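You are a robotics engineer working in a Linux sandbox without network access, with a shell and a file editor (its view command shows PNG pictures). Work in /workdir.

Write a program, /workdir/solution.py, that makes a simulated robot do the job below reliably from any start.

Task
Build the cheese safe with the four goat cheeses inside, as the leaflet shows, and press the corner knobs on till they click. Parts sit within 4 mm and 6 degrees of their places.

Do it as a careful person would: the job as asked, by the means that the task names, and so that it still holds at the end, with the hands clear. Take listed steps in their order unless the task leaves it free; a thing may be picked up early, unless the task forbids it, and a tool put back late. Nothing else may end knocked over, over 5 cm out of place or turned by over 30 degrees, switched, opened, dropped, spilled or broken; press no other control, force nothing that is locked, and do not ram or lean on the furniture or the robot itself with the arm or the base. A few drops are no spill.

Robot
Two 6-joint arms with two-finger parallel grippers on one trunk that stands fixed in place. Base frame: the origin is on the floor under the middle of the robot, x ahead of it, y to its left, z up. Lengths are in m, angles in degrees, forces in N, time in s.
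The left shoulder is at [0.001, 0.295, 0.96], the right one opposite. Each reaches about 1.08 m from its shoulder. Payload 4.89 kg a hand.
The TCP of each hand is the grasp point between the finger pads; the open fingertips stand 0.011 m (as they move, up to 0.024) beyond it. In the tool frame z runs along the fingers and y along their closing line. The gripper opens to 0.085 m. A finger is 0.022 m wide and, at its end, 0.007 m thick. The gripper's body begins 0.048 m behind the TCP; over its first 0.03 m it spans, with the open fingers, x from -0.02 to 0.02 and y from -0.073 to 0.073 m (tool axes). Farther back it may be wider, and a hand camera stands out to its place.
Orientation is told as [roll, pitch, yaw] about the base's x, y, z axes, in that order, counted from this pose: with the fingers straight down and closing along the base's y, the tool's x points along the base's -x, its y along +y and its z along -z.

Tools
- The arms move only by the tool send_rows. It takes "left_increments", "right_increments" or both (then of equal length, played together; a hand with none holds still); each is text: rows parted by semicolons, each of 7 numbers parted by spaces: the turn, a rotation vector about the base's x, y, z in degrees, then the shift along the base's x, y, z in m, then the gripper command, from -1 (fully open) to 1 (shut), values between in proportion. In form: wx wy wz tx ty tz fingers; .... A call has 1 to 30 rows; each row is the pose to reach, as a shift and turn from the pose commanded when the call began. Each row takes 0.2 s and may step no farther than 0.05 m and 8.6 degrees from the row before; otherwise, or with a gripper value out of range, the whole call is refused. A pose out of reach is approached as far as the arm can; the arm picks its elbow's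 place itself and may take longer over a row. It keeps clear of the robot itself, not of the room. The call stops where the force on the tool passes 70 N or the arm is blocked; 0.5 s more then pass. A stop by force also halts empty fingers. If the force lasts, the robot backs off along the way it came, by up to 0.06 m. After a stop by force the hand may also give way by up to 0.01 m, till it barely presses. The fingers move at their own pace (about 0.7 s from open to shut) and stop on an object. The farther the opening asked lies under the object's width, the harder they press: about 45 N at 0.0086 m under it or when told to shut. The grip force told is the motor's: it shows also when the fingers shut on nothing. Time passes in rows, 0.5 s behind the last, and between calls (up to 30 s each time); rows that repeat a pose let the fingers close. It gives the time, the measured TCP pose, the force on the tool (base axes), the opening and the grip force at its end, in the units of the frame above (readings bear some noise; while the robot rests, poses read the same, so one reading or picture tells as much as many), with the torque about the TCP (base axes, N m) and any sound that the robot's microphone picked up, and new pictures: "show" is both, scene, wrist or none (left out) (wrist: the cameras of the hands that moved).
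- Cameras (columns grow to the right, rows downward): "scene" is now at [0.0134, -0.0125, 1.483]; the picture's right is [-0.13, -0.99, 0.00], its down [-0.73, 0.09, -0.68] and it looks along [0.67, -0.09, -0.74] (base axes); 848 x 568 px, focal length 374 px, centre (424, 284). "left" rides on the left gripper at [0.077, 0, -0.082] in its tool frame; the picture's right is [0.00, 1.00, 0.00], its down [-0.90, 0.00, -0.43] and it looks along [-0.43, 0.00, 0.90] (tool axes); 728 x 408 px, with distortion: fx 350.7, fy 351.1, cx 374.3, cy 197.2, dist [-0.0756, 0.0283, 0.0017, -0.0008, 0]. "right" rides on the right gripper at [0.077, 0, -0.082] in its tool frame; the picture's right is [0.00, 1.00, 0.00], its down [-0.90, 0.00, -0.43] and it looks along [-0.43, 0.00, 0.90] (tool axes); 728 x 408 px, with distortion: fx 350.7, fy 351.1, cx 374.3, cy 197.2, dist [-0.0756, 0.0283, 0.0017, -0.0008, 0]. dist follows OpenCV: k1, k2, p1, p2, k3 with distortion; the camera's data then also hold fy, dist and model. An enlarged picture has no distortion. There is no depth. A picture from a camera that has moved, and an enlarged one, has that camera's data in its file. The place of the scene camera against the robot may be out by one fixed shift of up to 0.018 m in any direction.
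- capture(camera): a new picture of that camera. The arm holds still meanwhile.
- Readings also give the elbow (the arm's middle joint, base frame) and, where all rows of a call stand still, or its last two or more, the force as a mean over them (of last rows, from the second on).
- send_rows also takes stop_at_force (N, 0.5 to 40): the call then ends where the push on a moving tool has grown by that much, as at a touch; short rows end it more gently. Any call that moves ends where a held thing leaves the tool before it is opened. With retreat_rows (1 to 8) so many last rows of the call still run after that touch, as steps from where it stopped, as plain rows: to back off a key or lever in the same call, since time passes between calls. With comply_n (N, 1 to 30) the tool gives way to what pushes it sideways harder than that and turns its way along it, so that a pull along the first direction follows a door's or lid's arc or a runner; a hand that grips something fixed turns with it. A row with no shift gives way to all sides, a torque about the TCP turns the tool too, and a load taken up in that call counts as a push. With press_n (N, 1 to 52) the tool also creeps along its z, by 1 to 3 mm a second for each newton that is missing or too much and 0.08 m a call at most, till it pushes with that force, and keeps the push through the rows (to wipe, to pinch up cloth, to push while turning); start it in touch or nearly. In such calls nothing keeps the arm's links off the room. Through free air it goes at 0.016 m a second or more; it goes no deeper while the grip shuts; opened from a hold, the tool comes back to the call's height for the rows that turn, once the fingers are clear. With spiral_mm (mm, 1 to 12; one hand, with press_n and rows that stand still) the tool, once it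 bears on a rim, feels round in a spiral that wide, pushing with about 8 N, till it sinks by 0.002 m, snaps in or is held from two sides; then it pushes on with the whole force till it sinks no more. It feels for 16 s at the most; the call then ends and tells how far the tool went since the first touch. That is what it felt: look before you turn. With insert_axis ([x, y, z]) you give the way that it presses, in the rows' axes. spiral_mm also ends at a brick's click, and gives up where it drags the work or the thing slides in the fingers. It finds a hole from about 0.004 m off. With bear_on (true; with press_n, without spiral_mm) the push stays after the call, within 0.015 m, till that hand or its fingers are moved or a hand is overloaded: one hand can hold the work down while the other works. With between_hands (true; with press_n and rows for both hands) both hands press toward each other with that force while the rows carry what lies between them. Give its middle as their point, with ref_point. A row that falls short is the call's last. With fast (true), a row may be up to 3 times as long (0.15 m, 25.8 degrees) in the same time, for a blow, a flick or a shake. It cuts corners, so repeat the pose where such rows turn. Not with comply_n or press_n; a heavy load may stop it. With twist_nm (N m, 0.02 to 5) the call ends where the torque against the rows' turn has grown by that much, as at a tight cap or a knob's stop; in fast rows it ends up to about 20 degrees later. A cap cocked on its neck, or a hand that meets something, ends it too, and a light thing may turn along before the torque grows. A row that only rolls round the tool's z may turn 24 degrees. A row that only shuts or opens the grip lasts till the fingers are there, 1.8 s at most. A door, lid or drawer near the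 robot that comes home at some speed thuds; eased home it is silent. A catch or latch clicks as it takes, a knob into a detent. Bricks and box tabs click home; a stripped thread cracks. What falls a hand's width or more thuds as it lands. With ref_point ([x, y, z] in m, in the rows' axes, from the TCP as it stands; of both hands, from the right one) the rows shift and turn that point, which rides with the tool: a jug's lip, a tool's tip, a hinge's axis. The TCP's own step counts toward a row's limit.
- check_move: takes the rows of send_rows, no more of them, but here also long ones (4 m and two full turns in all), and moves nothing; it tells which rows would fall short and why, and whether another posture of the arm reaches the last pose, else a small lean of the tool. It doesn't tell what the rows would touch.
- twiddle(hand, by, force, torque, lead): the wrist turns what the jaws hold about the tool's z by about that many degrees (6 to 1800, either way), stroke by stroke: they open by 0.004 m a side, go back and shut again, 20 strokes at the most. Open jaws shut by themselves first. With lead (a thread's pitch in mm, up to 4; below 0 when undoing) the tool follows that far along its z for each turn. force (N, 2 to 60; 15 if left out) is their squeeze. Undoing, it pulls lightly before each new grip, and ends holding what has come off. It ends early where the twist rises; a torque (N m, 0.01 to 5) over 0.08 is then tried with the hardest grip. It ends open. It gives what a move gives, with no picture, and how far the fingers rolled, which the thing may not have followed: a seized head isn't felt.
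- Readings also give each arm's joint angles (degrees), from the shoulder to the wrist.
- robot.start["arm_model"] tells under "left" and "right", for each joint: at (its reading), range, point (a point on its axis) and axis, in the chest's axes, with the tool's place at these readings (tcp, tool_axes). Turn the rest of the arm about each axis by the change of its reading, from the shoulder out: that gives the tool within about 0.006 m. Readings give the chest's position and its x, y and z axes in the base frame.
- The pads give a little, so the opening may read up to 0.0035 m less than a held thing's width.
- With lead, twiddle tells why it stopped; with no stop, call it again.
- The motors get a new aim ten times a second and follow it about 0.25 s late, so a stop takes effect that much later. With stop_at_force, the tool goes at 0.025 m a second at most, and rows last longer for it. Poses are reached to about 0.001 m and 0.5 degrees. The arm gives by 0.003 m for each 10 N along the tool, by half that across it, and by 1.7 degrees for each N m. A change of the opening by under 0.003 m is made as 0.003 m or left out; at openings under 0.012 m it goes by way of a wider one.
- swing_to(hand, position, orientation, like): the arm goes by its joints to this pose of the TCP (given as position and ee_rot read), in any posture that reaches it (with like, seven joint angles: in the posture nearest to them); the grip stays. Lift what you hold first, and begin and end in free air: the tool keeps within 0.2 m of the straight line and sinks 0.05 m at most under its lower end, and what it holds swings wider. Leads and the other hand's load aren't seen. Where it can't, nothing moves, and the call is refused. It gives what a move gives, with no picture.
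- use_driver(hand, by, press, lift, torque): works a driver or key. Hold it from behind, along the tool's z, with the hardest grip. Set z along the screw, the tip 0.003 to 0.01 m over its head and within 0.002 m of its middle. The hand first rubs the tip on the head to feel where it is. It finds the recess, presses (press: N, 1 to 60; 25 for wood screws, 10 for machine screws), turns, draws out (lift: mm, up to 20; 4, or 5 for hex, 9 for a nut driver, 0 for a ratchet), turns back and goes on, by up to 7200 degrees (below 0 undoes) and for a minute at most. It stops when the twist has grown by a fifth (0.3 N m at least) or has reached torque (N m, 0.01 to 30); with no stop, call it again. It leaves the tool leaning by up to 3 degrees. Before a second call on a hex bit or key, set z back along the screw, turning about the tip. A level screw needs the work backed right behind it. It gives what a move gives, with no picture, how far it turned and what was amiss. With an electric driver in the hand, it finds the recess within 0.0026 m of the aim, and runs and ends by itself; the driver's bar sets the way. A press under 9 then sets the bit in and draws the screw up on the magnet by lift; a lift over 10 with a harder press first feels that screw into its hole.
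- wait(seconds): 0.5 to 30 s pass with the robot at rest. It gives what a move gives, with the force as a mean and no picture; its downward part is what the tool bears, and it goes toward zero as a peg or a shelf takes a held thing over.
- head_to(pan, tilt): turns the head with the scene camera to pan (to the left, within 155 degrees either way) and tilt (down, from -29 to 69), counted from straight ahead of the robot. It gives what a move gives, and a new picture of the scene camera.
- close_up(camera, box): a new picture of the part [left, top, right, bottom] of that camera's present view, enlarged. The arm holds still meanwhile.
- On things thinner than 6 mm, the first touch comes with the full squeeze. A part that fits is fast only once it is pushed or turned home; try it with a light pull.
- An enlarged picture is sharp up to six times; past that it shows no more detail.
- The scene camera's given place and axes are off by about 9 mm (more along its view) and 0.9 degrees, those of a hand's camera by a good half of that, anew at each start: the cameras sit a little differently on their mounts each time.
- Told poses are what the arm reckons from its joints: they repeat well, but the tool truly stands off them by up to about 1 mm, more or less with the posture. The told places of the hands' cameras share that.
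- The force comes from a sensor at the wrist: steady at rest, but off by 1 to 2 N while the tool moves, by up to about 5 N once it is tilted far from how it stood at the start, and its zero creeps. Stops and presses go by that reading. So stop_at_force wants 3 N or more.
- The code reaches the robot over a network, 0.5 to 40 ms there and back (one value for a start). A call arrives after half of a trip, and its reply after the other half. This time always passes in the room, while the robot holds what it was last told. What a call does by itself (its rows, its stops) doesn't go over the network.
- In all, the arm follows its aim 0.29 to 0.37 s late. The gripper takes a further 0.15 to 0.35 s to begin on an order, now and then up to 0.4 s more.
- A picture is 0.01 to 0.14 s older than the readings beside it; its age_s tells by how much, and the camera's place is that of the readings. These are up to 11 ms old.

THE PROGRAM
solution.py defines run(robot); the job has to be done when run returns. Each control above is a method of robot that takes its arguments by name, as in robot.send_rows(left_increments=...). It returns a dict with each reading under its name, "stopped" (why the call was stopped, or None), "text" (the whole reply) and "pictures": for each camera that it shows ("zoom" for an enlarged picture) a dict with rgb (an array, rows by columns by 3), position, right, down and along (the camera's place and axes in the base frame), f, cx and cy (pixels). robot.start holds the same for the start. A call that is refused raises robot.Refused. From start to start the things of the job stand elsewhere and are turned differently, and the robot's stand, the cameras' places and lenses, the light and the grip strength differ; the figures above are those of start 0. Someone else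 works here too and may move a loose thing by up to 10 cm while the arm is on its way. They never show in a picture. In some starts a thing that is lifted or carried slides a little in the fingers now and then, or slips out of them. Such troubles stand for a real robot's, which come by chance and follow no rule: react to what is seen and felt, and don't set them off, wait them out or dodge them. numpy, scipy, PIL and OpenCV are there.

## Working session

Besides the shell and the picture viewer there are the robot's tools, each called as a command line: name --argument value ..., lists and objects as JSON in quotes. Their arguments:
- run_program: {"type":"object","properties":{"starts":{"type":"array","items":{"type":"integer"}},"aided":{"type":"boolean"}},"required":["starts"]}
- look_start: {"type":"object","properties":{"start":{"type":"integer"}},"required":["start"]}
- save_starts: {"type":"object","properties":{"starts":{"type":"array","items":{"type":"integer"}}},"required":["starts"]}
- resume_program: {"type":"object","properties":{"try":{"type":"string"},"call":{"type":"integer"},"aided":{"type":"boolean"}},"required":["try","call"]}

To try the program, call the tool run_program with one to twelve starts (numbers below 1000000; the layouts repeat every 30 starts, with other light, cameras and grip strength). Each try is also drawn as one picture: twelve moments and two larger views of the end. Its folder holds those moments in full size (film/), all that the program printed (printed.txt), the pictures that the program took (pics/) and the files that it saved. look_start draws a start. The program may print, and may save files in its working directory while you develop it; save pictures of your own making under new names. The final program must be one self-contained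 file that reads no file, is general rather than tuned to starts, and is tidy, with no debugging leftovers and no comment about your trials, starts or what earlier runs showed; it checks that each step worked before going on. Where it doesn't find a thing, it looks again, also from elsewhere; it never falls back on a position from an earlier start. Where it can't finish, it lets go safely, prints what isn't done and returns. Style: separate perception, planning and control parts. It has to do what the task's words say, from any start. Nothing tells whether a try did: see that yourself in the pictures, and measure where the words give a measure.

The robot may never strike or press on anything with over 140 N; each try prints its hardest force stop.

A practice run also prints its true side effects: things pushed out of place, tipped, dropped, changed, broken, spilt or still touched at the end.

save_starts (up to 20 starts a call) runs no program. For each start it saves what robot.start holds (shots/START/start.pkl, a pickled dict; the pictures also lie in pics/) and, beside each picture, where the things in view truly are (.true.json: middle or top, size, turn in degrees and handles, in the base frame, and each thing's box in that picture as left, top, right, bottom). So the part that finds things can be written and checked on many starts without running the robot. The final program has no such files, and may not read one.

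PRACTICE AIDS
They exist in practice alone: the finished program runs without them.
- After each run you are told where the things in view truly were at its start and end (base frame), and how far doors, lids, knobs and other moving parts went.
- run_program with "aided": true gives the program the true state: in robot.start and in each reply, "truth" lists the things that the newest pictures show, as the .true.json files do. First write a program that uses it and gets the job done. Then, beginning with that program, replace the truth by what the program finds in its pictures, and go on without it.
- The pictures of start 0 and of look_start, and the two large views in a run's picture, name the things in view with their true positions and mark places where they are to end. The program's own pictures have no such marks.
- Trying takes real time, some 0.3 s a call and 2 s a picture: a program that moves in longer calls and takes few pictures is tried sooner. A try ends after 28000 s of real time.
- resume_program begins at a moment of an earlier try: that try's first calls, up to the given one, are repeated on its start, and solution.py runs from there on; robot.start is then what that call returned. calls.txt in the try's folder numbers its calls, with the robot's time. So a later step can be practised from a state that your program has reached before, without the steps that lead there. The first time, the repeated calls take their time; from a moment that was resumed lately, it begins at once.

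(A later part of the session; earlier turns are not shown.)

```bash
cd /workdir; cat src/00_head.py src/10_geom.py src/20_kit.py
```

```text
"""Builds the cheese safe of the leaflet with the right arm.

The program has four parts: geometry (the shapes of the kit and of the hand), perception (finding
and measuring things in pictures), planning (grasps and collision-free paths) and control (moving
the arm and carrying out the leaflet's steps). Lengths are in metres, angles in degrees, forces in
newtons; a pose is a 4 x 4 matrix in the base frame unless its name says otherwise.
"""

import functools
import itertools
from dataclasses import dataclass

import cv2
import numpy as np
from scipy import ndimage
from scipy.optimize import linear_sum_assignment
from scipy.spatial import ConvexHull
from scipy.spatial.transform import Rotation

# ======================================================================================
# Geometry
# ======================================================================================

X, Y, Z = np.eye(3)


def unit(vector):
    return vector / np.maximum(np.linalg.norm(vector, axis=-1, keepdims=True), 1e-12)


def frame(rotation, position):
    result = np.eye(4)
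    result[:3, :3] = rotation
    result[:3, 3] = position
    return result


def shift(vector):
    return frame(np.eye(3), vector)


def turn(rotation_vector):
    return frame(Rotation.from_rotvec(rotation_vector, degrees=True).as_matrix(), (0, 0, 0))


def inverse(pose):
    return frame(pose[:3, :3].T, -pose[:3, :3].T @ pose[:3, 3])


def apply(pose, points):
    return np.asarray(points) @ pose[:3, :3].T + pose[:3, 3]


def difference(start, end):
    """The turn and the shift, both about the base's axes, that lead from one pose to another."""
    rotation = Rotation.from_matrix(end[:3, :3] @ start[:3, :3].T)
    return rotation.as_rotvec(degrees=True), end[:3, 3] - start[:3, 3]


def displaced(pose, rotation_vector, vector):
    return frame(turn(rotation_vector)[:3, :3] @ pose[:3, :3], pose[:3, 3] + vector)


def yaw_of(pose):
    return np.degrees(np.arctan2(pose[1, 0], pose[0, 0]))


def levelled(pose):
    return shift(pose[:3, 3]) @ turn(yaw_of(pose) * Z)


def distance(first, second):
    return np.linalg.norm(first[:3, 3] - second[:3, 3])


def angle_between(first, second):
    return np.degrees(np.arccos(np.clip(unit(first) @ unit(second), -1, 1)))


class Solid:
    """The convex hull of some points."""

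    def __init__(self, points):
        hull = ConvexHull(points)
        self.corners = hull.points[hull.vertices]
        self.triangles = hull.points[hull.simplices]
        self.planes = np.unique(hull.equations.round(7), axis=0)
        self.centre = self.corners.mean(axis=0)
        self.radius = np.linalg.norm(self.corners - self.centre, axis=1).max()
        normals = hull.equations[:, :3]
        self.edges = np.array([
            [*hull.points[np.delete(hull.simplices[face], corner)], normals[face], normals[other]]
            for face in range(len(normals)) for corner, other in enumerate(hull.neighbors[face])
            if other > face and normals[face] @ normals[other] < 0.9999])

    def gap(self, points):
        """How far points lie outside (a lower bound; negative inside)."""
        return (points @ self.planes[:, :3].T + self.planes[:, 3]).max(axis=-1)

    def hides(self, points, eye, inset):
        """Whether the solid, shrunk by inset, stands between each point and the eye."""
        height = points @ self.planes[:, :3].T + self.planes[:, 3] + inset
        rate = (eye - points) @ self.planes[:, :3].T
        crossing = -height / np.where(np.abs(rate) < 1e-12, 1e-12, rate)
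        enter = np.where(rate < 0, crossing, 0).max(axis=1).clip(0)
        return enter < np.where(rate >= 0, crossing, 1).min(axis=1).clip(max=1)


def box(xs, ys, zs):
    return Solid(list(itertools.product(xs, ys, zs)))


def block(half_x, half_y, bottom, top):
    return box((-half_x, half_x), (-half_y, half_y), (bottom, top))


def circle(radius, height, centre=(0, 0), sides=32):
    angles = np.arange(sides) * 2 * np.pi / sides
    return np.c_[centre[0] + radius * np.cos(angles), centre[1] + radius * np.sin(angles),
                 np.full(sides, height)]


def square(half, height, centre=(0, 0)):
    return np.array([[centre[0] + a * half, centre[1] + b * half, height]
                     for a, b in ((1, 1), (-1, 1), (-1, -1), (1, -1))])


def turned_solid(*profile, sides=32):
    """A convex solid of revolution from (radius, height) pairs."""
    return Solid(np.vstack([circle(radius, height, sides=sides) for radius, height in profile]))


def peg(radius, bottom, top):
    return turned_solid((radius, bottom), (radius, top), sides=16)


class Shape:
    """A union of solids, with marks (closed lines) on faces that look up."""

    PIECE = 0.002

    def __init__(self, solids, marks=()):
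        self.solids = solids
        self.marks = marks
        self.corners = np.vstack([solid.corners for solid in solids])
        self.centre = (self.corners.min(axis=0) + self.corners.max(axis=0)) / 2
        self.radius = np.linalg.norm(self.corners - self.centre, axis=1).max()

    def gap(self, points):
        return np.min([solid.gap(points) for solid in self.solids], axis=0)

    def moved(self, pose):
        return Shape([Solid(apply(pose, solid.corners)) for solid in self.solids],
                     [apply(pose, mark) for mark in self.marks])

    def __add__(self, other):
        return Shape([*self.solids, *other.solids], [*self.marks, *other.marks])

    def skin(self):
        """Points all over the surface, corners first; the larger a solid, the wider apart."""
        points = []
        for solid in self.solids:
            pitch = np.clip(solid.radius / 3, 0.006, 0.014)
            shares = np.linspace(0, 1, int(4 * solid.radius / pitch) + 2)
            weights = np.array([[a, b, 1 - a - b] for a in shares for b in shares if a + b < 1.0001])
            cloud = np.vstack([solid.corners, (weights @ solid.triangles).reshape(-1, 3)])
            first = np.unique(np.round(cloud / pitch), axis=0, return_index=True)[1]
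            points.append(cloud[np.union1d(first, np.arange(len(solid.corners)))])
        return np.vstack(points)

    def _cut(self, edges):
        pieces = []
        for start, end, first, second in edges:
            count = int(np.ceil(np.linalg.norm(end - start) / self.PIECE))
            knots = np.linspace(start, end, count + 1)
            pieces += [[a, b, first, second] for a, b in zip(knots, knots[1:])]
        return np.array(pieces).reshape(-1, 4, 3)

    def pieces(self):
        """Short pieces of the union's edges and marks: two ends and two face normals each."""
        pieces = self._cut(np.vstack([solid.edges for solid in self.solids]))
        middle, first, second = pieces[:, :2].mean(axis=1), pieces[:, 2], pieces[:, 3]
        beside = [self.gap(middle + 1e-4 * unit(way)) < 0
                  for way in (first - 0.5 * second, second - 0.5 * first, first + second)]
        real = (beside[0] == beside[1]) & ~beside[2]
        lines = [[a, b, Z, Z] for mark in self.marks for a, b in zip(mark, np.roll(mark, 1, axis=0))]
        return np.vstack([pieces[real], self._cut(lines)])

    def sharp(self):
        cosine = np.einsum("ij,ij->i", self.pieces[:, 2], self.pieces[:, 3])
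        return (cosine < 0.8) | (cosine > 0.99999)

    def outline(self, eye):
        """The ends of the pieces that show as lines from the eye, given in the shape's frame."""
        facing = np.einsum("ij,ikj->ik", eye - self.pieces[:, 0], self.pieces[:, 2:]) > 0
        shown = (facing[:, 0] != facing[:, 1]) | (facing[:, 0] & self.sharp)
        return self.pieces[shown, 0], self.pieces[shown, 1]

    def hides(self, points, eye, inset):
        hidden = np.zeros(len(points), bool)
        sight = unit(points - eye)
        for solid in self.solids:
            near = np.linalg.norm(np.cross(sight, solid.centre - eye), axis=1) < solid.radius - inset
            near &= ~hidden
            if near.any():
                hidden[near] = solid.hides(points[near], eye, inset)
        return hidden


@dataclass(frozen=True)
class Hold:
    """How the fingers take a part. Heights count from the part's underside."""

    height: float   # middle of the stretch that the pads close on
    depth: float    # how far the fingertips reach past that
    lowest: float   # no fingertip goes lower
    width: float    # the part's width between the pads
    opening: float  # the opening to come and go with
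    squeeze: float  # the opening asked for while holding
    step: float     # degrees between the directions in which the fingers may close
    lean: float     # the hand may lean this far from upright, about the closing line


@dataclass(frozen=True, eq=False)
class Kind:
    """A sort of part. Its frame lies in the middle of its underside, with z up."""

    name: str
    shape: Shape         # as the cameras see it
    body: Shape          # a simpler form, to keep clear of
    contrasts: tuple     # (upright solid, height, tone): how a section stands out from around it
    symmetry: float      # it is the same after this turn; 0 if it is round
    slots: tuple = ()    # its places in the safe, in the floor's frame
    hold: Hold = None
    lookalike: float = 0  # it looks much the same after this turn
    stand: Shape = None  # what props it up on the board
    travel: float = 0    # the way from where it can first touch the safe to its place
    force: float = 4     # the push that seats it

    @property
    def half_width(self):
        return np.abs(self.body.corners[:, :2]).max()

    @property
    def height(self):
        return self.body.corners[:, 2].max()


LIGHTER, DARKER = (0.12, 0, 0), (-0.5, 0.15, 0)
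YELLOWER, GREYER = (0, 0.1, 0), (0, -0.1, 0)
GREENER, REDDER = (0, 0, 0.15), (0, 0, -0.5)

CORNERS = ((-1, -1), (1, -1), (1, 1), (-1, 1))
POST_PITCH = 0.075
FLOOR_TOP, SLATE_TOP, RACK_TOP, WALL_TOP, ROOF_TOP, PIN_TOP = 0.03, 0.0305, 0.0415, 0.147, 0.157, 0.168


def on_each_side(offset):
    """A place at the front of the safe, and the same at its right, back and left."""
    return tuple(turn(angle * Z) @ shift(offset) for angle in (0, 90, 180, 270))


def in_each_corner(pitch, height):
    return tuple(shift((a * pitch, b * pitch, height)) for a, b in CORNERS)


def describe_floor():
    plate, slate = block(0.095, 0.095, 0, FLOOR_TOP), block(0.063, 0.063, FLOOR_TOP, SLATE_TOP)
    holes = [square(0.0061, FLOOR_TOP, (a * POST_PITCH, b * POST_PITCH)) for a, b in CORNERS]
    return Kind("floor", Shape([plate], [square(0.063, SLATE_TOP), *holes]), Shape([plate]),
                ((plate, FLOOR_TOP, YELLOWER), (slate, SLATE_TOP, GREYER)), symmetry=90)


def describe_rack():
    slats = [box((-0.062, 0.062), (y - 0.0055, y + 0.0055), (0.007, 0.011))
             for y in np.linspace(-0.0565, 0.0565, 8)]
    handle = [turned_solid((0.006, 0.011), (0.006, 0.05)),
              turned_solid((0.006, 0.05), (0.008, 0.057), (0.008, 0.0666), (0.004, 0.069))]
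    grate = block(0.062, 0.062, 0, 0.011)
    return Kind("rack", Shape(slats + handle), Shape([grate, peg(0.008, 0.011, 0.069)]),
                ((grate, 0.011, YELLOWER),), symmetry=180, lookalike=90, slots=(shift(SLATE_TOP * Z),),
                hold=Hold(0.062, 0.012, 0.02, 0.016, 0.04, 0.0, 15, 30))


def describe_cheese():
    wheel = turned_solid((0.0232, 0), (0.025, 0.005), (0.025, 0.017), (0.0235, 0.0213), (0.0231, 0.0218),
                         (0.0225, 0.022))
    return Kind("cheese", Shape([wheel]), Shape([peg(0.025, 0, 0.022)]), ((wheel, 0.018, LIGHTER),),
                symmetry=0, slots=in_each_corner(0.033, RACK_TOP), force=3,
                hold=Hold(0.012, 0.008, 0.004, 0.0496, 0.062, 0.0484, 15, 45))


def describe_post():
    """The grooves face +x and +y."""
    span = (0.019, 0.136)
    column = [box((-0.01, 0.005), (-0.01, 0.005), span), box((0.005, 0.01), (-0.01, -0.004), span),
              box((-0.01, -0.004), (0.005, 0.01), span), box((0.004, 0.01), (0.004, 0.01), span)]
    tenon = Solid(np.vstack([square(0.0045, 0), square(0.006, 0.003), square(0.006, 0.019)]))
    pin = turned_solid((0.004, 0.136), (0.004, 0.154), (0.00225, 0.157))
    shaft, socket = block(0.01, 0.01, *span), block(0.015, 0.015, 0, 0.016)
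    return Kind("post", Shape([*column, tenon, pin]), Shape([shaft, tenon, peg(0.004, 0.136, 0.157)]),
                ((socket, 0.012, DARKER), *((shaft, height, YELLOWER) for height in (0.04, 0.085, 0.13))),
                symmetry=360, lookalike=90, slots=on_each_side((-POST_PITCH, -POST_PITCH, 0.011)),
                hold=Hold(0.122, 0.013, 0.03, 0.02, 0.036, 0.0, 90, 30),
                stand=Shape([socket]), travel=0.019, force=8)


def describe_panel(name, tone, slots, symmetry, trim=()):
    """The panel runs along x, and -y is its outer side."""
    rails = [block(0.056, 0.0035, 0, 0.012), block(0.056, 0.0035, 0.105, 0.117)]
    stiles = [Solid([[side * x, face * (0.0035 - bevel), z] for face in (-1, 1)
                     for z, bevel in ((0, 0.0015), (0.003, 0), (0.114, 0), (0.117, 0.0015))
                     for x in (0.056, 0.0693 - bevel)]) for side in (-1, 1)]
    clips = [box((x - 0.01, x + 0.01), (-0.01, 0.01), (0, 0.013)) for x in (-0.05, 0.05)]
    sheet = block(0.0693, 0.0035, 0, 0.117)
    return Kind(name, Shape([*rails, *stiles, *trim]), Shape([sheet, *trim]),
                ((sheet, 0.007, tone), (sheet, 0.112, tone), *((stile, 0.06, tone) for stile in stiles)),
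                symmetry, slots, lookalike=180,
                hold=Hold(0.111, 0.012, 0.03, 0.007, 0.026, 0.0, 180, 25), stand=Shape(clips),
                travel=WALL_TOP - FLOOR_TOP, force=8)


def describe_roof():
    plate = block(0.095, 0.095, 0, 0.01)
    handle = [turned_solid((0.009, 0.01), (0.009, 0.02)),
              turned_solid((0.009, 0.02), (0.014, 0.024), (0.014, 0.036), (0.009, 0.04))]
    holes = [circle(0.0046, 0.01, (a * POST_PITCH, b * POST_PITCH), 16) for a, b in CORNERS]
    return Kind("roof", Shape([plate, *handle], [circle(0.015, 0.01), *holes]),
                Shape([plate, peg(0.014, 0.01, 0.04)]),
                ((plate, 0.01, YELLOWER), (handle[1], 0.032, DARKER)), symmetry=90,
                slots=(shift(WALL_TOP * Z),), hold=Hold(0.03, 0.01, 0.014, 0.028, 0.05, 0.0, 5, 60),
                travel=PIN_TOP - WALL_TOP, force=10)


def describe_knob():
    dome = [(0.00985 * np.cos(angle), 0.012 + 0.011 * np.sin(angle))
            for angle in np.radians((0, 18, 36, 54, 72, 85))]
    cap = turned_solid((0.00985, 0), *dome)
    return Kind("knob", Shape([cap]), Shape([peg(0.01, 0, 0.023)]), ((cap, 0.011, DARKER),),
                symmetry=0, slots=in_each_corner(POST_PITCH, ROOF_TOP),
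                hold=Hold(0.008, 0.005, 0.003, 0.0197, 0.038, 0.0, 15, 25), travel=PIN_TOP - ROOF_TOP, force=30)


LABEL = box((-0.031, 0.031), (-0.0038, -0.003), (0.106, 0.116))
CATCH = box((-0.004, 0.004), (-0.0135, -0.003), (0.002, 0.01))
WALLS = on_each_side((0, -POST_PITCH, FLOOR_TOP))

FLOOR = describe_floor()
RACK = describe_rack()
CHEESE = describe_cheese()
POST = describe_post()
PANEL = describe_panel("gauze panel", GREENER, WALLS[1:], 180)
FRONT = describe_panel("front panel", REDDER, WALLS[:1], 360, (LABEL, CATCH))
ROOF = describe_roof()
KNOB = describe_knob()
LEAFLET_STEPS = (RACK, CHEESE, POST, PANEL, FRONT, ROOF, KNOB)

DOWN = turn(180 * Y)
CAMERA_PLACE = np.array([0.077, 0, -0.082])
FULL_OPENING = 0.085
FINGER_HALF_WIDTH = 0.011


def fingertip(opening):
    """How far the fingertips stand beyond the tool's centre; they move on an arc."""
    return np.sqrt(0.0575 ** 2 - (opening / 2 - 0.0055) ** 2) - 0.033


@functools.lru_cache(maxsize=None)
def fingers(opening):
    """The two fingers in the tool's frame: pad, finger and links of each."""
    tip, inner = fingertip(opening), opening / 2
    pad = [(FINGER_HALF_WIDTH, inner + y, tip + z) for y in (0, 0.007) for z in (0, -0.0375)]
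    finger = [(x, inner + y, tip + z) for x, y, z in (
        (0.008, 0.007, -0.008), (0.008, 0.013, -0.016), (0.0135, 0.001, -0.039), (0.0135, 0.013, -0.039),
        (0.0135, 0.031, -0.047), (0.0135, 0.031, -0.058), (0.0135, 0.001, -0.058))]
    links = [(0.02, y, z) for y, z in ((inner + 0.003, tip - 0.04), (inner + 0.013, tip - 0.042),
                                       (inner + 0.013, tip - 0.05), (0.021, -0.08), (0.006, -0.08),
                                       (0.006, -0.072))]
    return Shape([Solid([(a * x, side * y, z) for a in (-1, 1) for x, y, z in piece])
                  for side in (-1, 1) for piece in (pad, finger, links)])


@functools.lru_cache(maxsize=None)
def hand(opening):
    """The whole hand in the tool's frame: fingers, palm, body and camera."""
    camera = apply(shift(CAMERA_PLACE) @ turn(-25.4 * Y), block(0.022, 0.026, -0.032, 0.004).corners)
    return fingers(opening) + Shape([block(0.02, 0.04, -0.08, -0.048), peg(0.04, -0.15, -0.075), Solid(camera)])
```

```bash
cd /workdir; cat src/30_view.py src/35_find.py
```

```text
# ======================================================================================
# Perception
# ======================================================================================

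class View:
    """A picture, its camera, and the hand that stood in front of the camera."""

    def __init__(self, picture, mount=np.eye(4), hand=()):
        self.rgb = np.asarray(picture["rgb"], np.float32)
        axes = np.column_stack([picture["right"], picture["down"], picture["along"]])
        self.told = frame(Rotation.from_matrix(axes).as_matrix(), picture["position"])
        self.mount = mount
        self.hand = list(hand)
        self.focal = np.array([picture["f"], picture.get("fy", picture["f"])])
        self.middle = np.array([picture["cx"], picture["cy"]]) - 0.5
        self.distortion = picture.get("dist")
        self.size = np.array(self.rgb.shape[1::-1])

    @property
    def pose(self):
        return self.told @ self.mount

    def pixels(self, local):
        """Pixels of points in the camera's frame; far outside the picture where it can't see them."""
        depth = np.maximum(local[..., 2], 1e-3)
        x, y = (local[..., 0] / depth).clip(-2, 2), (local[..., 1] / depth).clip(-2, 2)
        if self.distortion is not None:
            k1, k2, p1, p2, k3 = self.distortion
            r2 = x * x + y * y
            scale = 1 + r2 * (k1 + r2 * (k2 + r2 * k3))
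            x, y = (x * scale + 2 * p1 * x * y + p2 * (r2 + 2 * x * x),
                    y * scale + p1 * (r2 + 2 * y * y) + 2 * p2 * x * y)
        pixels = np.stack([x, y], axis=-1) * self.focal + self.middle
        return np.where(local[..., 2:] > 0.01, pixels, -1e4)

    def project(self, points):
        return self.pixels(apply(inverse(self.pose), points))

    def contains(self, pixels, border=3):
        return ((pixels >= border) & (pixels <= self.size - 1 - border)).all(axis=-1)

    def hidden(self, points, bodies):
        """Whether the hand or one of the bodies, (shape, pose) pairs, hides each point."""
        hidden = np.zeros(len(points), bool)
        for shape, pose in [*self.hand, *bodies]:
            back = inverse(pose)
            hidden |= shape.hides(apply(back, points), apply(back, self.pose[:3, 3]), -0.001)
        return hidden

    def channels(self):
        """Brightness and two colour differences; a shadow's edge shows little in the latter."""
        red, green, blue = np.moveaxis(self.rgb, -1, 0)
        return np.dstack([(red + green + blue) / 3, red - green, green - blue])

    def uncovered(self):
        """1 where the picture shows the room, 0 where it shows the hand."""
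        mask = np.ones(self.rgb.shape[:2], np.float32)
        for shape, pose in self.hand:
            for solid in shape.solids:
                pixels = self.project(apply(pose, solid.corners)).round().astype(np.int32)
                cv2.fillConvexPoly(mask, cv2.convexHull(pixels), 0)
        return cv2.erode(mask, np.ones((7, 7)))

    def tones(self):
        """Lightness, yellowness and greenness. Their differences don't depend on exposure or colour cast."""
        red, green, blue = np.moveaxis(np.log(cv2.GaussianBlur(self.rgb, (0, 0), 0.8) + 12), -1, 0)
        return np.dstack([(red + green + blue) / 3, (red + green) / 2 - blue, green - red])

    def sample(self, image, points):
        return cv2.remap(image, self.project(points).astype(np.float32), None, cv2.INTER_LINEAR)


class EdgeSamples:
    """Points on a shape's visible outline, and the picture's edges on a line across each."""

    STEP = 0.5
    WEAKEST = 1.2

    def __init__(self, view, shape, pose, others, reach, count=400):
        self.view = view
        eye = apply(inverse(pose), view.pose[:3, 3])
        starts, ends = shape.outline(eye)
        from_px, to_px = view.project(apply(pose, starts)), view.project(apply(pose, ends))
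        lengths = np.linalg.norm(to_px - from_px, axis=1) * view.contains(from_px) * view.contains(to_px)
        totals = np.cumsum(lengths)
        spacing = max(3.0, totals[-1] / count)
        marks = np.arange(1.0, totals[-1], spacing)
        index = np.searchsorted(totals, marks)
        share = ((totals[index] - marks) / lengths[index])[:, None]
        points = ends[index] + share * (starts[index] - ends[index])
        shown = ~shape.hides(points, eye, 1e-4) & ~view.hidden(apply(pose, points), others)
        self.points = points[shown]
        self.spacing = spacing
        along = unit(to_px - from_px)[index[shown]]
        self.normals = along[:, ::-1] * (1, -1)
        self.origins = view.project(apply(pose, self.points))
        if len(self.points):
            distance = np.linalg.norm(self.points - eye, axis=1).mean()
            self.pixel = distance / view.focal[0]
            self._scan(along, min(60.0, reach / self.pixel + 2.0))

    def _scan(self, along, span):
        """Finds the colour steps on each line: their offsets in pixels and their strengths."""
        steps = np.arange(-int(span / self.STEP) - 6, int(span / self.STEP) + 7) * self.STEP
        lines = self.origins[:, None] + steps[:, None] * self.normals[:, None]
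        profile = np.mean([
            cv2.remap(self.view.channels, (lines + side * along[:, None]).astype(np.float32), None,
                      cv2.INTER_CUBIC, borderMode=cv2.BORDER_REPLICATE)
            for side in (-1.5, 0.0, 1.5)], axis=0)
        slope = ndimage.gaussian_filter1d(profile, 1.5, axis=1, order=1) / self.STEP
        slope = np.linalg.norm(slope, axis=2)[:, 5:-5]
        before, here, after = slope[:, :-2], slope[:, 1:-1], slope[:, 2:]
        peak = (here > before) & (here >= after) & (here > self.WEAKEST)
        bend = np.minimum(before - 2 * here + after, -1e-6)
        self.offsets = steps[6:-6] + self.STEP * (0.5 * (before - after) / bend).clip(-1, 1)
        self.strengths = peak * here / (here + 6.0)

    def predicted(self, pose, camera=None):
        """Where the points fall on their lines for another pose of the shape or the camera."""
        camera = self.view.pose if camera is None else camera
        pixels = self.view.pixels(apply(inverse(camera) @ pose, self.points))
        return np.einsum("ij,ij->i", pixels - self.origins, self.normals)

    def match(self, predicted, width):
        """The miss to the likeliest edge of each point, and how far that edge is trusted."""
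        misses = self.offsets - predicted[:, None]
        likely = self.strengths * np.exp(-0.5 * (misses / width) ** 2)
        best = np.arange(len(misses)), likely.argmax(axis=1)
        return misses[best], likely[best]


def adjust(sample, place, spread, reaches):
    """Finds the parameters that bring outlines onto the pictures' edges.

    sample(parameters, reach) gives EdgeSamples, place(parameters, samples) their predicted offsets,
    and spread is each parameter's standard deviation about zero. Returns the parameters, the share
    of the outline that lies on an edge, and the outline's length in pixels.
    """
    spread = np.asarray(spread, float)
    free = np.flatnonzero(spread)
    values = np.zeros(len(spread))
    for reach in reaches:
        groups = [group for group in sample(values, reach) if len(group.points) > 4]
        if not groups:
            return values, 0.0, 0.0
        slopes = []
        for group in groups:
            base = place(values, group)
            slopes.append(np.column_stack([
                (place(values + 0.01 * spread * np.eye(len(spread))[k], group) - base) / 0.01
                for k in free]))
        for narrowing in (0.6, 0.6, 0.45, 0.45, 0.3, 0.3, 0.2, 0.2):
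            normal, pull = np.eye(len(free)), -values[free] / spread[free]
            for group, slope in zip(groups, slopes):
                width = max(1.0, narrowing * reach / group.pixel)
                misses, trust = group.match(place(values, group), width)
                weights = trust / (4 * width ** 2)
                normal += slope.T @ (slope * weights[:, None])
                pull += slope.T @ (misses * weights)
            values[free] += np.linalg.solve(normal, pull) * spread[free]
    matched = length = 0.0
    for group in groups:
        width = max(1.0, 0.0004 / group.pixel)
        misses, trust = group.match(place(values, group), width)
        matched += group.spacing * np.sum((np.abs(misses) < width) & (trust > 0.12))
        length += group.spacing * len(misses)
    return values, matched / length, length


@dataclass
class Fit:
    pose: np.ndarray
    quality: float  # the share of the outline that lies on edges of the pictures
    length: float   # the outline's visible length in pixels

    @property
    def convincing(self):
        return self.quality > 0.6 and self.length > 40

    @property
    def evidence(self):
        return self.length * (self.quality - 0.55)


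def fit_shape(shape, guess, views, spread, others=(), axes=None, reaches=(0.005, 0.002, 0.001)):
    """Refines a pose. spread holds its three shifts and three turns about axes (or its own)."""
    axes = guess if axes is None else axes
    relative = inverse(axes) @ guess

    def posed(values):
        return axes @ shift(values[:3]) @ turn(values[3:]) @ relative

    values, quality, length = adjust(
        lambda values, reach: [EdgeSamples(view, shape, posed(values), others, reach) for view in views],
        lambda values, group: group.predicted(posed(values)), spread, reaches)
    return Fit(posed(values), quality, length)


def fit_mount(shape, guess, views):
    """The camera's true place against its told one, from views of one shape that stands still."""

    def posed(values):
        return guess @ shift(values[:3]) @ turn(values[3:6])

    def mounted(values):
        return shift(values[6:9]) @ turn(values[9:])

    def sample(values, reach):
        for view in views:
            view.mount = mounted(values)
        return [EdgeSamples(view, shape, posed(values), (), reach) for view in views]

    values, quality, length = adjust(
        sample, lambda values, group: group.predicted(posed(values), group.view.told @ mounted(values)),
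        (0.01, 0.01, 0.01, 0.2, 0.2, 2.0, 0.006, 0.006, 0.006, 0.7, 0.7, 0.7),
        (0.02, 0.012, 0.005, 0.002, 0.001))
    for view in views:
        view.mount = mounted(values)
    return mounted(values), Fit(posed(values), quality, length)


@dataclass
class Area:
    """A level rectangle to search in: its frame, its ranges along that frame's x and y, and a grid."""

    pose: np.ndarray
    xs: tuple
    ys: tuple
    pitch: float = 0.003

    def grid(self, height=0.0, rim=0):
        """The grid's points in the base frame, with rim more of them on each side."""
        xs, ys = (low + self.pitch * np.arange(-rim, round((high - low) / self.pitch) + 1 + rim)
                  for low, high in (self.xs, self.ys))
        x, y = np.meshgrid(xs, ys)
        return apply(self.pose, np.dstack([x, y, np.full_like(x, height)]))


def rim_points(solid, count=20):
    """Points round the solid as seen from above, and the outward direction at each."""
    flat = np.unique(solid.corners[:, :2].round(6), axis=0)
    ring = flat[ConvexHull(flat).vertices]
    sides = np.roll(ring, -1, axis=0) - ring
    ends = np.cumsum(np.linalg.norm(sides, axis=1))
    marks = (np.arange(count) + 0.5) * ends[-1] / count
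    index = np.searchsorted(ends, marks)
    along = unit(sides[index])
    return ring[index] + sides[index] - (ends[index] - marks)[:, None] * along, along[:, ::-1] * (1, -1)


def spot(kind, views, area, count):
    """Places in the area that stand out the way this kind of part does, as (contrast, rough pose)."""
    period = min(kind.lookalike or kind.symmetry, 180)
    yaws = np.arange(0, period, 6 if kind.half_width > 0.03 else 30) if period else (0,)
    rim = int((1.5 * kind.half_width + 0.03) / area.pitch)
    cells = area.grid()
    rows, columns = cells.shape[:2]
    scores = np.zeros((len(yaws), rows, columns), np.float32)
    for solid, height, tone in kind.contrasts:
        points, outward = rim_points(solid)
        pairs = np.stack([points - 0.8 * area.pitch * outward, points + 2 * area.pitch * outward], axis=1)
        total, weight = np.zeros_like(scores), np.full_like(scores, 0.25 * len(points))
        grid = area.grid(height, rim)
        for view in views:
            seen = view.sample(view.uncovered, grid)
            layer = view.sample(view.tones, grid) @ np.float32(np.divide(tone, np.dot(tone, tone)))
            for index, yaw in enumerate(yaws):
                for pair in np.round(pairs @ turn(yaw * Z)[:2, :2].T / area.pitch).astype(int) + rim:
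                    inside, outside = (np.s_[y:y + rows, x:x + columns] for x, y in pair)
                    valid = seen[inside] * seen[outside]
                    total[index] += valid * np.clip(layer[inside] - layer[outside], -0.5, 1)
                    weight[index] += valid
        scores += total / weight / len(kind.contrasts)
    best, best_yaw = scores.max(axis=0), np.take(yaws, scores.argmax(axis=0))
    peaks = np.argwhere((best == ndimage.maximum_filter(best, 7)) & (best > 0.2))
    return [(best[peak], frame(area.pose[:3, :3], cells[peak]) @ turn(best_yaw[peak] * Z))
            for peak in sorted(map(tuple, peaks), key=lambda peak: -best[peak])[:count]]


def measure(kind, guess, views, others, doubt=0.003, turns=(0,)):
    """The best fit of a part that stands level near the guess, turned by one of the given angles."""
    swing = min(8, np.degrees(doubt / kind.half_width)) if kind.symmetry else 0
    reaches = [reach for reach in (0.012, 0.006, 0.003, 0.0015, 0.001) if reach <= 2 * doubt]
    return max((fit_shape(kind.shape, guess @ turn(angle * Z), views, (doubt, doubt, 0.0005, 0, 0, swing),
                          others, reaches=reaches) for angle in turns), key=lambda fit: fit.evidence)


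def measure_facing(kind, guess, views, others):
    """As measure, for a part that may face another way than it seemed to."""
    turns = np.arange(0, kind.symmetry, kind.lookalike) if kind.lookalike else (0,)
    return measure(kind, guess, views, others, 0.001, turns)


def overlaps(kind, pose, bodies):
    points = apply(pose, kind.body.skin)
    return any(shape.gap(apply(inverse(other), points)).min() < -0.0025 for shape, other in bodies)


def find(kind, count, views, area, others):
    """The poses of up to count parts of a kind in the area, where the other bodies stand already."""
    others, poses = list(others), []
    turns = (-30, 0, 30) if kind.symmetry and kind.half_width < 0.03 else (0,)
    candidates = [(contrast, measure(kind, guess, views, others, 0.004, turns))
                  for contrast, guess in spot(kind, views, area, 8 + 4 * count)]
    while len(poses) < count:
        candidates = [(contrast, measure(kind, fit.pose, views, others, 0.002))
                      for contrast, fit in candidates if not overlaps(kind, fit.pose, others)]
        candidates = [(contrast, fit) for contrast, fit in candidates if fit.length > 40 and fit.quality > 0.5]
        if not candidates:
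            break
        contrast, fit = max(candidates, key=lambda candidate: candidate[0] + candidate[1].quality)
        fit = measure_facing(kind, fit.pose, views, others)
        note("found", kind.name, contrast, fit.quality, fit.length)
        if not fit.convincing:
            break
        poses.append(fit.pose)
        others.append((kind.body, fit.pose))
    return poses


def find_floor(view):
    """The pose of the safe's floor in a picture of the whole table, or None."""
    fits = []
    for height in np.arange(0.55, 0.96, 0.05):
        area = Area(shift(height * Z), (0.3, 1.2), (-0.8, 0.8), 0.007)
        for contrast, guess in spot(FLOOR, [view], area, 2):
            fit = fit_shape(FLOOR.shape, guess, [view], (0.03, 0.03, 0.03, 0, 0, 5), reaches=(0.012, 0.006, 0.003))
            if contrast > 0.45 and fit.quality > 0.7:
                fits.append((contrast + fit.quality, fit.pose))
    return max(fits, key=lambda pair: pair[0])[1] if fits else None


def find_board(views, middle):
    """The grey board, whose edges run along the axes of a pose on it.

    Its x runs along its length, and its front, at -y, is the long side toward the robot.
    """
    boards = []
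    for angle in (0, 90, 180, 270):
        pose = middle @ turn(angle * Z)
        if pose[:2, 1] @ pose[:2, 3] < 0:
            continue
        grid = Area(pose, (-0.3, 0.3), (-0.32, 0.32), 0.004).grid()
        seen = [view.sample(view.uncovered, grid) for view in views]
        steps = [(layer[4:] - layer[:-4]) * mask[4:] * mask[:-4]
                 for layer, mask in zip((view.sample(view.tones[..., 1], grid) for view in views), seen)]
        rise = np.median(sum(steps) / (sum(mask[4:] * mask[:-4] for mask in seen) + 0.01), axis=1)
        across = apply(inverse(pose), grid[2:-2, 0])[:, 1]
        rise = ndimage.uniform_filter1d(rise, 3)
        front, back = np.argmax(-rise * (across < -0.06)), np.argmax(rise * (across > 0.06))
        boards.append((min(-rise[front], rise[back]), Area(pose, (-0.55, 0.55), (across[front], across[back]))))
    note("board", [round(float(b[0]), 2) for b in boards])
    return max(boards, key=lambda pair: pair[0])[1]
```

```bash
cd /workdir; cat src/38_world.py src/40_plan.py
```

```text
@dataclass(eq=False)
class Part:
    kind: Kind
    pose: np.ndarray


@functools.lru_cache(maxsize=None)
def skeleton(posts, roofed):
    """The floor with the posts in the given slots, and perhaps the roof: what the safe is measured by."""
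    pieces = [POST.shape.moved(POST.slots[slot]) for slot in posts]
    return sum(pieces + [ROOF.shape.moved(ROOF.slots[0])] * roofed, FLOOR.shape)


class World:
    """What is known of the table: the board, the safe so far, and the parts that are still loose."""

    def __init__(self, board, floor):
        self.set_board(board)
        self.floor = floor
        self.built = []   # (kind, slot) of each part in the safe
        self.loose = []
        self.stands = []  # a Part for each stand, of the kind that it is for

    def set_board(self, board):
        """Takes the table as flat at the board's height, and all behind the board as the leaflet's."""
        back = board.ys[1]
        table = block(1.5, 1.5, -0.1, 0)
        leaflet = Solid([(x, back + y, z) for x in (-0.6, 0.6)
                         for y, z in ((0, 0), (0.05, 0.28), (0.3, 0.28), (0.3, 0))])
        self.board = board
        self.surroundings = (Shape([table, leaflet]), board.pose)

    def free_slots(self, kind):
        return [slot for slot in range(len(kind.slots)) if (kind, slot) not in self.built]

    def loose_parts(self, kind):
        return [part for part in self.loose if part.kind is kind]

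    def skeleton(self):
        return skeleton(tuple(sorted(slot for kind, slot in self.built if kind is POST)), (ROOF, 0) in self.built)

    def contents(self):
        """The bodies in the safe that don't belong to its skeleton."""
        return [(kind.body, self.floor @ kind.slots[slot]) for kind, slot in self.built
                if kind not in (POST, ROOF)]

    def around(self, without=None):
        """The bodies around the safe, save for one part and the stand that it is in."""
        stands = [stand for stand in self.stands if without is None or distance(stand.pose, without.pose) > 0.01]
        return ([(part.kind.body, part.pose) for part in self.loose if part is not without]
                + [(stand.kind.stand, stand.pose) for stand in stands])

    def bodies(self, without=None):
        built = [(kind.body, self.floor @ kind.slots[slot]) for kind, slot in self.built]
        return [(FLOOR.body, self.floor), *built, *self.around(without)]

    def search(self, kind, views, levels=(0.0,)):
        """Adds the loose parts of a kind that are still missing, standing at one of these heights."""
        for level in levels:
            missing = len(self.free_slots(kind)) - len(self.loose_parts(kind))
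            own = [stand.pose for stand in self.stands if stand.kind is kind]
            others = [body for body in self.bodies() if not any(body[1] is pose for pose in own)]
            front, back = self.board.ys
            area = Area(self.board.pose @ shift(level * Z), self.board.xs, (front - 0.04, back + 0.04))
            for pose in find(kind, missing, views, area, others) if missing > 0 else ():
                self.loose.append(Part(kind, pose))
                if kind.stand and all(distance(pose, other) > 0.01 for other in own):
                    self.stands.append(Part(kind, pose))

    def measure_safe(self, views, held=()):
        """Fits the safe. The pose's slight tilt is the wrist's, and holds for these views alone."""
        others = [*self.contents(), *self.around(), *held]
        fit = fit_shape(self.skeleton(), self.floor, views, (0.002, 0.002, 0.0007, 0.25, 0.25, 0.5), others,
                        reaches=(0.004, 0.002, 0.001))
        if fit.convincing:
            self.floor = levelled(fit.pose)
            self.floor[2, 3] = self.board.pose[2, 3]
        return fit


def measure_held(kind, grip, tool, views, others):
    """Fits the part in the hand, which may have slid along the pads or turned between them."""
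    guess = tool @ inverse(grip)
    upward = guess[:3, 2]
    closing = unit(np.cross(upward, np.cross(tool[:3, 1], upward)))
    pads = frame(np.column_stack([np.cross(closing, upward), closing, upward]), apply(guess, kind.hold.height * Z))
    twist = 0.5 if kind.symmetry else 0

    def fitted(slide, swing):
        slid = pads @ shift(-slide * Z) @ turn(swing * Y) @ inverse(pads)
        return fit_shape(kind.shape, slid @ guess, views, (0.0012, 0.0005, 0.0008, 0.25, 0.6, twist), others,
                         axes=slid @ pads, reaches=(0.003, 0.0015, 0.001, 0.0006))

    firm = fitted(0, 0)
    if firm.quality > 0.85:
        return firm
    slipped = max((fitted(slide, swing) for slide in (0, 0.004, 0.008, 0.012, 0.016) for swing in (-6, -3, 0, 3, 6)),
                  key=lambda fit: fit.quality)
    return slipped if slipped.quality > firm.quality + 0.1 else firm


# ======================================================================================
# Planning
# ======================================================================================

ROW_SHIFT, ROW_TURN = 0.045, 8.2
HOVER = 0.012


def raised(pose, height):
    return shift(height * Z) @ pose


def backed_off(tool, length):
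    return tool @ shift(-length * Z)


def stand_off(kind):
    """How far behind its grasp the hand stops to look at a part."""
    return kind.height - kind.hold.height + kind.hold.depth + 0.035


def lift_height(kind):
    return HOVER + (kind.stand.corners[:, 2].max() if kind.stand else 0)


def entry_height(kind):
    """How far above its place a part is brought through the open air."""
    return HOVER + (PIN_TOP - FLOOR_TOP if kind in (PANEL, FRONT) else kind.travel)


def leaning(spin, lean):
    """The tool turned about the upright, with its fingers leaning away from the camera's side."""
    return turn(spin * Z) @ turn(-lean * Y) @ DOWN


@functools.lru_cache(maxsize=None)
def grips(kind):
    """The tool's poses in the part's frame, by spin and lean, and the leans."""
    hold = kind.hold
    leans = np.arange(-hold.lean, hold.lean + 1, 5)
    drops = hold.depth * np.cos(np.radians(leans)) + FINGER_HALF_WIDTH * np.abs(np.sin(np.radians(leans)))
    heights = np.maximum(hold.height, hold.lowest + drops)
    return np.array([[backed_off(raised(leaning(spin, lean), height), fingertip(hold.width) - hold.depth)
                      for lean, height in zip(leans, heights)]
                     for spin in np.arange(0, 360, hold.step)]), leans


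class Kinematics:
    """The arm's joints for poses of the tool, in the posture that it starts in."""

    LINK_RADIUS = 0.05

    def __init__(self, start, side):
        model = start["arm_model"][side]
        points = np.array(model["point"]) + start["chest position"]
        sideways = np.array(model["axis"][1])
        tcp = np.array(model["tcp"]) + start["chest position"]
        forward = np.array(model["axis"][6])
        self.shoulder = np.array([*points[0, :2], points[1, 2]])
        self.offset = (points[5] - self.shoulder) @ sideways
        self.span = sum(np.linalg.norm(np.cross(points[b] - points[a], sideways)) for a, b in ((1, 3), (3, 4)))
        self.tool = (tcp - points[5]) @ forward
        self.wrist = np.linalg.norm(tcp - self.tool * forward - points[5])
        self.roll_limit = model["range"][6][1] - 5

    def solve(self, tools):
        """For each pose: the reach to spare, the tool's spin with its turns counted, and points in the arm."""
        axes = tools[..., :3, :3]
        centre = tools[..., :3, 3] - self.tool * axes[..., 2]
        x, y, _ = np.moveaxis(centre - self.shoulder, -1, 0)
        heading = np.arctan2(y, x) - np.arcsin(np.clip(self.offset / np.hypot(x, y), -1, 1))
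        sideways = np.stack([-np.sin(heading), np.cos(heading), 0 * heading], axis=-1)
        ahead = unit(np.cross(axes[..., 2], sideways))
        bend = centre - self.wrist * ahead
        forearm = bend - self.offset * sideways
        roll = np.degrees(np.arctan2((axes[..., 1] * ahead).sum(-1), -(axes[..., 0] * ahead).sum(-1)))
        spare = self.span - np.linalg.norm(forearm - self.shoulder, axis=-1)
        joints = [centre + 0.07 * axes[..., 2], centre, bend, forearm, (2 * forearm + self.shoulder) / 3]
        links = [a + share * (b - a) for a, b in zip(joints, joints[1:]) for share in (0, 0.33, 0.67)]
        return (np.where(np.abs(roll) < self.roll_limit, spare, -1), np.degrees(heading) - roll,
                np.stack(links, axis=-2))

    def coordinates(self, tool):
        """Position, lean (a level rotation vector) and spin; straight lines in these suit the wrist."""
        upward = -tool[:3, 2]
        lean = unit(np.cross(Z, upward)) * angle_between(Z, upward)
        spin = yaw_of(turn(-lean) @ tool @ DOWN)
        spin += 360 * np.round((self.solve(tool)[1] - spin) / 360)
        return np.array([*tool[:3, 3], *lean[:2], spin])

    @staticmethod
    def poses(coordinates):
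        rotations = (Rotation.from_rotvec(coordinates[:, 3:] * (1, 1, 0), degrees=True)
                     * Rotation.from_rotvec(coordinates[:, 3:] * Z, degrees=True)).as_matrix()
        return np.array([frame(rotation, place) for rotation, place in zip(rotations, coordinates[:, :3])]) @ DOWN


class Obstacles:
    """Bodies to keep clear of, with their faces in the base frame."""

    def __init__(self, bodies):
        self.solids = []
        for shape, pose in bodies:
            for solid in shape.solids:
                normals = solid.planes[:, :3] @ pose[:3, :3].T
                corners = apply(pose, solid.corners)
                self.solids.append((normals, solid.planes[:, 3] - normals @ pose[:3, 3],
                                    corners.min(axis=0), corners.max(axis=0)))

    def gaps(self, points, far):
        """How far each point is from the nearest body, up to far."""
        flat = points.reshape(-1, 3)
        gaps = np.full(len(flat), far)
        columns = flat.T.copy()
        for normals, offsets, low, high in self.solids:
            near = np.flatnonzero(columns[2] < high[2] + far)
            for axis in (0, 1):
                values = columns[axis, near]
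                near = near[(values > low[axis] - far) & (values < high[axis] + far)]
            gaps[near] = np.minimum(gaps[near], (flat[near] @ normals.T + offsets).max(axis=1))
        return gaps.reshape(points.shape[:-1])


@dataclass
class Job:
    """One part to be put into one slot."""

    part: Part
    slot: int
    grip: np.ndarray  # the tool in the part's frame
    seat: np.ndarray  # the part in the floor's frame

    @property
    def kind(self):
        return self.part.kind


class Planner:
    """Chooses grasps, viewpoints and routes that the arm reaches without touching anything."""

    SPARE_REACH = 0.006
    IMPOSSIBLE = 1e4

    def __init__(self, kinematics, world):
        self.kinematics = kinematics
        self.world = world

    def obstacles(self, without=None, extra=()):
        return Obstacles([self.world.surroundings, *self.world.bodies(without), *extra])

    def clearance(self, tools, skin, obstacles, far=0.025):
        """The least gap of the skin (points in the tool's frame) and the arm; -1 where out of reach."""
        spare, _, links = self.kinematics.solve(tools)
        reached = spare > self.SPARE_REACH
        points = skin @ tools[reached, :3, :3].swapaxes(-1, -2) + tools[reached, None, :3, 3]
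        radius = self.kinematics.LINK_RADIUS
        gaps = np.full(spare.shape, -1.0)
        gaps[reached] = np.minimum(obstacles.gaps(points, far).min(axis=-1),
                                   obstacles.gaps(links[reached], far + radius).min(axis=-1) - radius)
        return gaps

    def grip_costs(self, kind, pose, rise, obstacles):
        """How bad each grip is for a part that stands at the pose and is lifted or lowered by rise."""
        tools = pose @ grips(kind)[0]
        stages = [tools, *(backed_off(tools, length) for length in (0.008, 0.025, stand_off(kind))),
                  raised(tools, rise)]
        spare = np.min([self.kinematics.solve(stage)[0] for stage in stages], axis=0)
        costs = np.where(spare > self.SPARE_REACH, 1500 * np.maximum(0.03 - spare, 0), self.IMPOSSIBLE)
        for index, stage in enumerate(stages[:-1]):
            possible = costs < self.IMPOSSIBLE
            gaps = self.clearance(stage[possible], hand(kind.hold.opening).skin, obstacles, 0.008)
            costs[possible] += np.where(gaps > 0.002, 2000 * (0.008 - gaps) * (index > 0), self.IMPOSSIBLE)
        return costs, self.kinematics.solve(tools)[1]

    def jobs(self, kind, here):
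        """Ways to put a loose part of this kind into a free slot, the best first.

        Parts are shared out so that the last slot can still be filled when the others are.
        """
        world, (tools, leans) = self.world, grips(kind)
        parts, slots = world.loose_parts(kind), world.free_slots(kind)
        picks = [self.grip_costs(kind, part.pose, lift_height(kind), self.obstacles()) for part in parts]
        places = [self.grip_costs(kind, world.floor @ kind.slots[slot], entry_height(kind), self.obstacles(
            extra=[(kind.body, world.floor @ kind.slots[other]) for other in slots])) for slot in slots]
        turns = np.arange(0, 360, kind.symmetry or kind.hold.step)
        spin_now = self.kinematics.solve(here)[1]
        totals = np.empty((len(parts), len(slots), len(turns), *tools.shape[:2]))
        for i, j, k in np.ndindex(totals.shape[:3]):
            pick_cost, pick_spin = picks[i]
            place_cost, place_spin = (np.roll(values, -round(turns[k] / kind.hold.step), axis=0)
                                      for values in places[j])
            totals[i, j, k] = (pick_cost + place_cost + np.abs(leans) + 0.3 * np.abs(place_spin - pick_spin)
                               + 0.05 * np.abs(pick_spin - spin_now))
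        shared = np.full(totals.shape[:2], 500.0)
        shared[linear_sum_assignment(np.minimum(totals.min(axis=(2, 3, 4)), self.IMPOSSIBLE))] = 0
        totals += shared[:, :, None, None, None]
        for flat in np.argsort(totals, axis=None)[:60]:
            i, j, k, spin, lean = np.unravel_index(flat, totals.shape)
            if totals.flat[flat] < self.IMPOSSIBLE:
                note("job", kind.name, slots[j], turns[k], spin * kind.hold.step, leans[lean], totals.flat[flat])
                yield Job(parts[i], slots[j], tools[spin, lean], kind.slots[slots[j]] @ turn(turns[k] * Z))

    def choose(self, kind, here):
        """The best job whose part can also be carried to its slot, or None."""
        for job in self.jobs(kind, here):
            if self.carry_route(job, raised(job.part.pose @ job.grip, lift_height(kind))):
                return job
        return None

    def carry_route(self, job, start):
        entry = raised(self.world.floor @ job.seat @ job.grip, entry_height(job.kind))
        skin = np.vstack([hand(job.kind.hold.width).skin, apply(inverse(job.grip), job.kind.body.skin)])
        obstacles = self.obstacles(job.part, [(job.kind.stand, stand.pose) for stand in self.world.stands
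                                              if stand.kind is job.kind])
        return self.route(start, entry, skin, obstacles)

    def viewpoint(self, target, range_, heading, lean=0, extra=()):
        """A pose from which the camera looks at the target, as near to that heading and lean as may be."""
        aim = turn(-17 * Y)[:3, 2]
        options = list(itertools.product(np.arange(-180, 180, 15), np.arange(-30, 41, 10)))
        tools = np.array([leaning(heading + swing, tilt) for swing, tilt in options])
        tools[:, :3, 3] = target - tools[:, :3, :3] @ (CAMERA_PLACE + range_ * aim)
        gaps = self.clearance(tools, hand(FULL_OPENING).skin, self.obstacles(extra=extra))
        usable = (gaps > 0.02) & (self.kinematics.solve(tools)[0] > 0.015)
        costs = [0.5 * abs(swing) + abs(tilt - lean) for swing, tilt in options] + self.IMPOSSIBLE * ~usable
        return tools[np.argmin(costs)] if usable.any() else None

    def detours(self, start, goal):
        """Lines of corners from start to goal: straight, over the top, and round about."""
        yield np.array([start, goal])
        upward = np.eye(6)[2]
        for top in max(start[2], goal[2]) + np.arange(0, 0.25, 0.02):
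            above = [end + (top - end[2]) * upward for end in (start, goal)]
            yield np.array([start, *above, goal])
            yield np.array([start, above[0], goal + min(0.03, top - goal[2]) * upward, goal])
            yield np.array([start, start + min(0.03, top - start[2]) * upward, above[1], goal])
        generator = np.random.default_rng(0)
        for _ in range(400):
            rises = generator.uniform(0, 0.16, 2) * generator.integers(0, 2, 2)
            vias = start + np.sort(generator.uniform(-0.3, 1.3, 2)).clip(0, 1)[:, None] * (goal - start)
            vias[:, :2] += generator.normal(0, 0.06, 2) + generator.normal(0, 0.03, (2, 2))
            vias[:, 2] += generator.uniform(0, 0.18)
            yield np.array([start, start + rises[0] * upward, *vias, goal + rises[1] * upward, goal])

    def route(self, start, goal, skin, obstacles):
        """The rows of a quick way from start to goal with room to spare, or None."""
        ends = self.kinematics.coordinates(start), self.kinematics.coordinates(goal)
        end_gaps = self.clearance(np.array([start, goal]), skin, obstacles)
        best, best_cost = None, np.inf
        for rows in sorted((to_rows(line) for line in self.detours(*ends)), key=len):
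            if len(rows) > best_cost:
                break
            steps = np.arange(0, len(rows) - 0.99, 0.25)
            samples = np.column_stack([np.interp(steps, np.arange(len(rows)), column) for column in rows.T])
            tools = self.kinematics.poses(samples)
            if self.kinematics.solve(tools[1:])[0].min() < self.SPARE_REACH:
                continue
            gaps = self.clearance(tools, skin, obstacles)
            unavoidable = np.minimum(*(gap + 0.25 * np.linalg.norm(samples[:, :3] - end[:3], axis=1)
                                       for gap, end in zip(end_gaps, ends)))
            room = np.min(gaps[gaps < unavoidable - 0.001], initial=0.025)
            cost = len(rows) + 800 * (0.025 - room)
            if room > 0.005 and cost < best_cost:
                best, best_cost = rows, cost
                note("route", len(rows), round(room, 3))
        return None if best is None else list(self.kinematics.poses(best[1:]))


def to_rows(line):
    """Cuts a line of corners into rows; the arm waits a row at each sharp corner so as not to cut it."""
    rows, previous = [line[0]], np.zeros(3)
    for start, end in zip(line, line[1:]):
        step = end - start
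        size = max(np.linalg.norm(step[:3]) / ROW_SHIFT, np.linalg.norm(step[3:]) / ROW_TURN)
        if size < 0.01:
            continue
        if previous.any() and angle_between(previous, step[:3]) > 35:
            rows.append(start)
        rows += list(np.linspace(start, end, int(np.ceil(size)) + 1)[1:])
        previous = step[:3]
    return np.array(rows + [line[-1]] * (len(rows) == 1))
```

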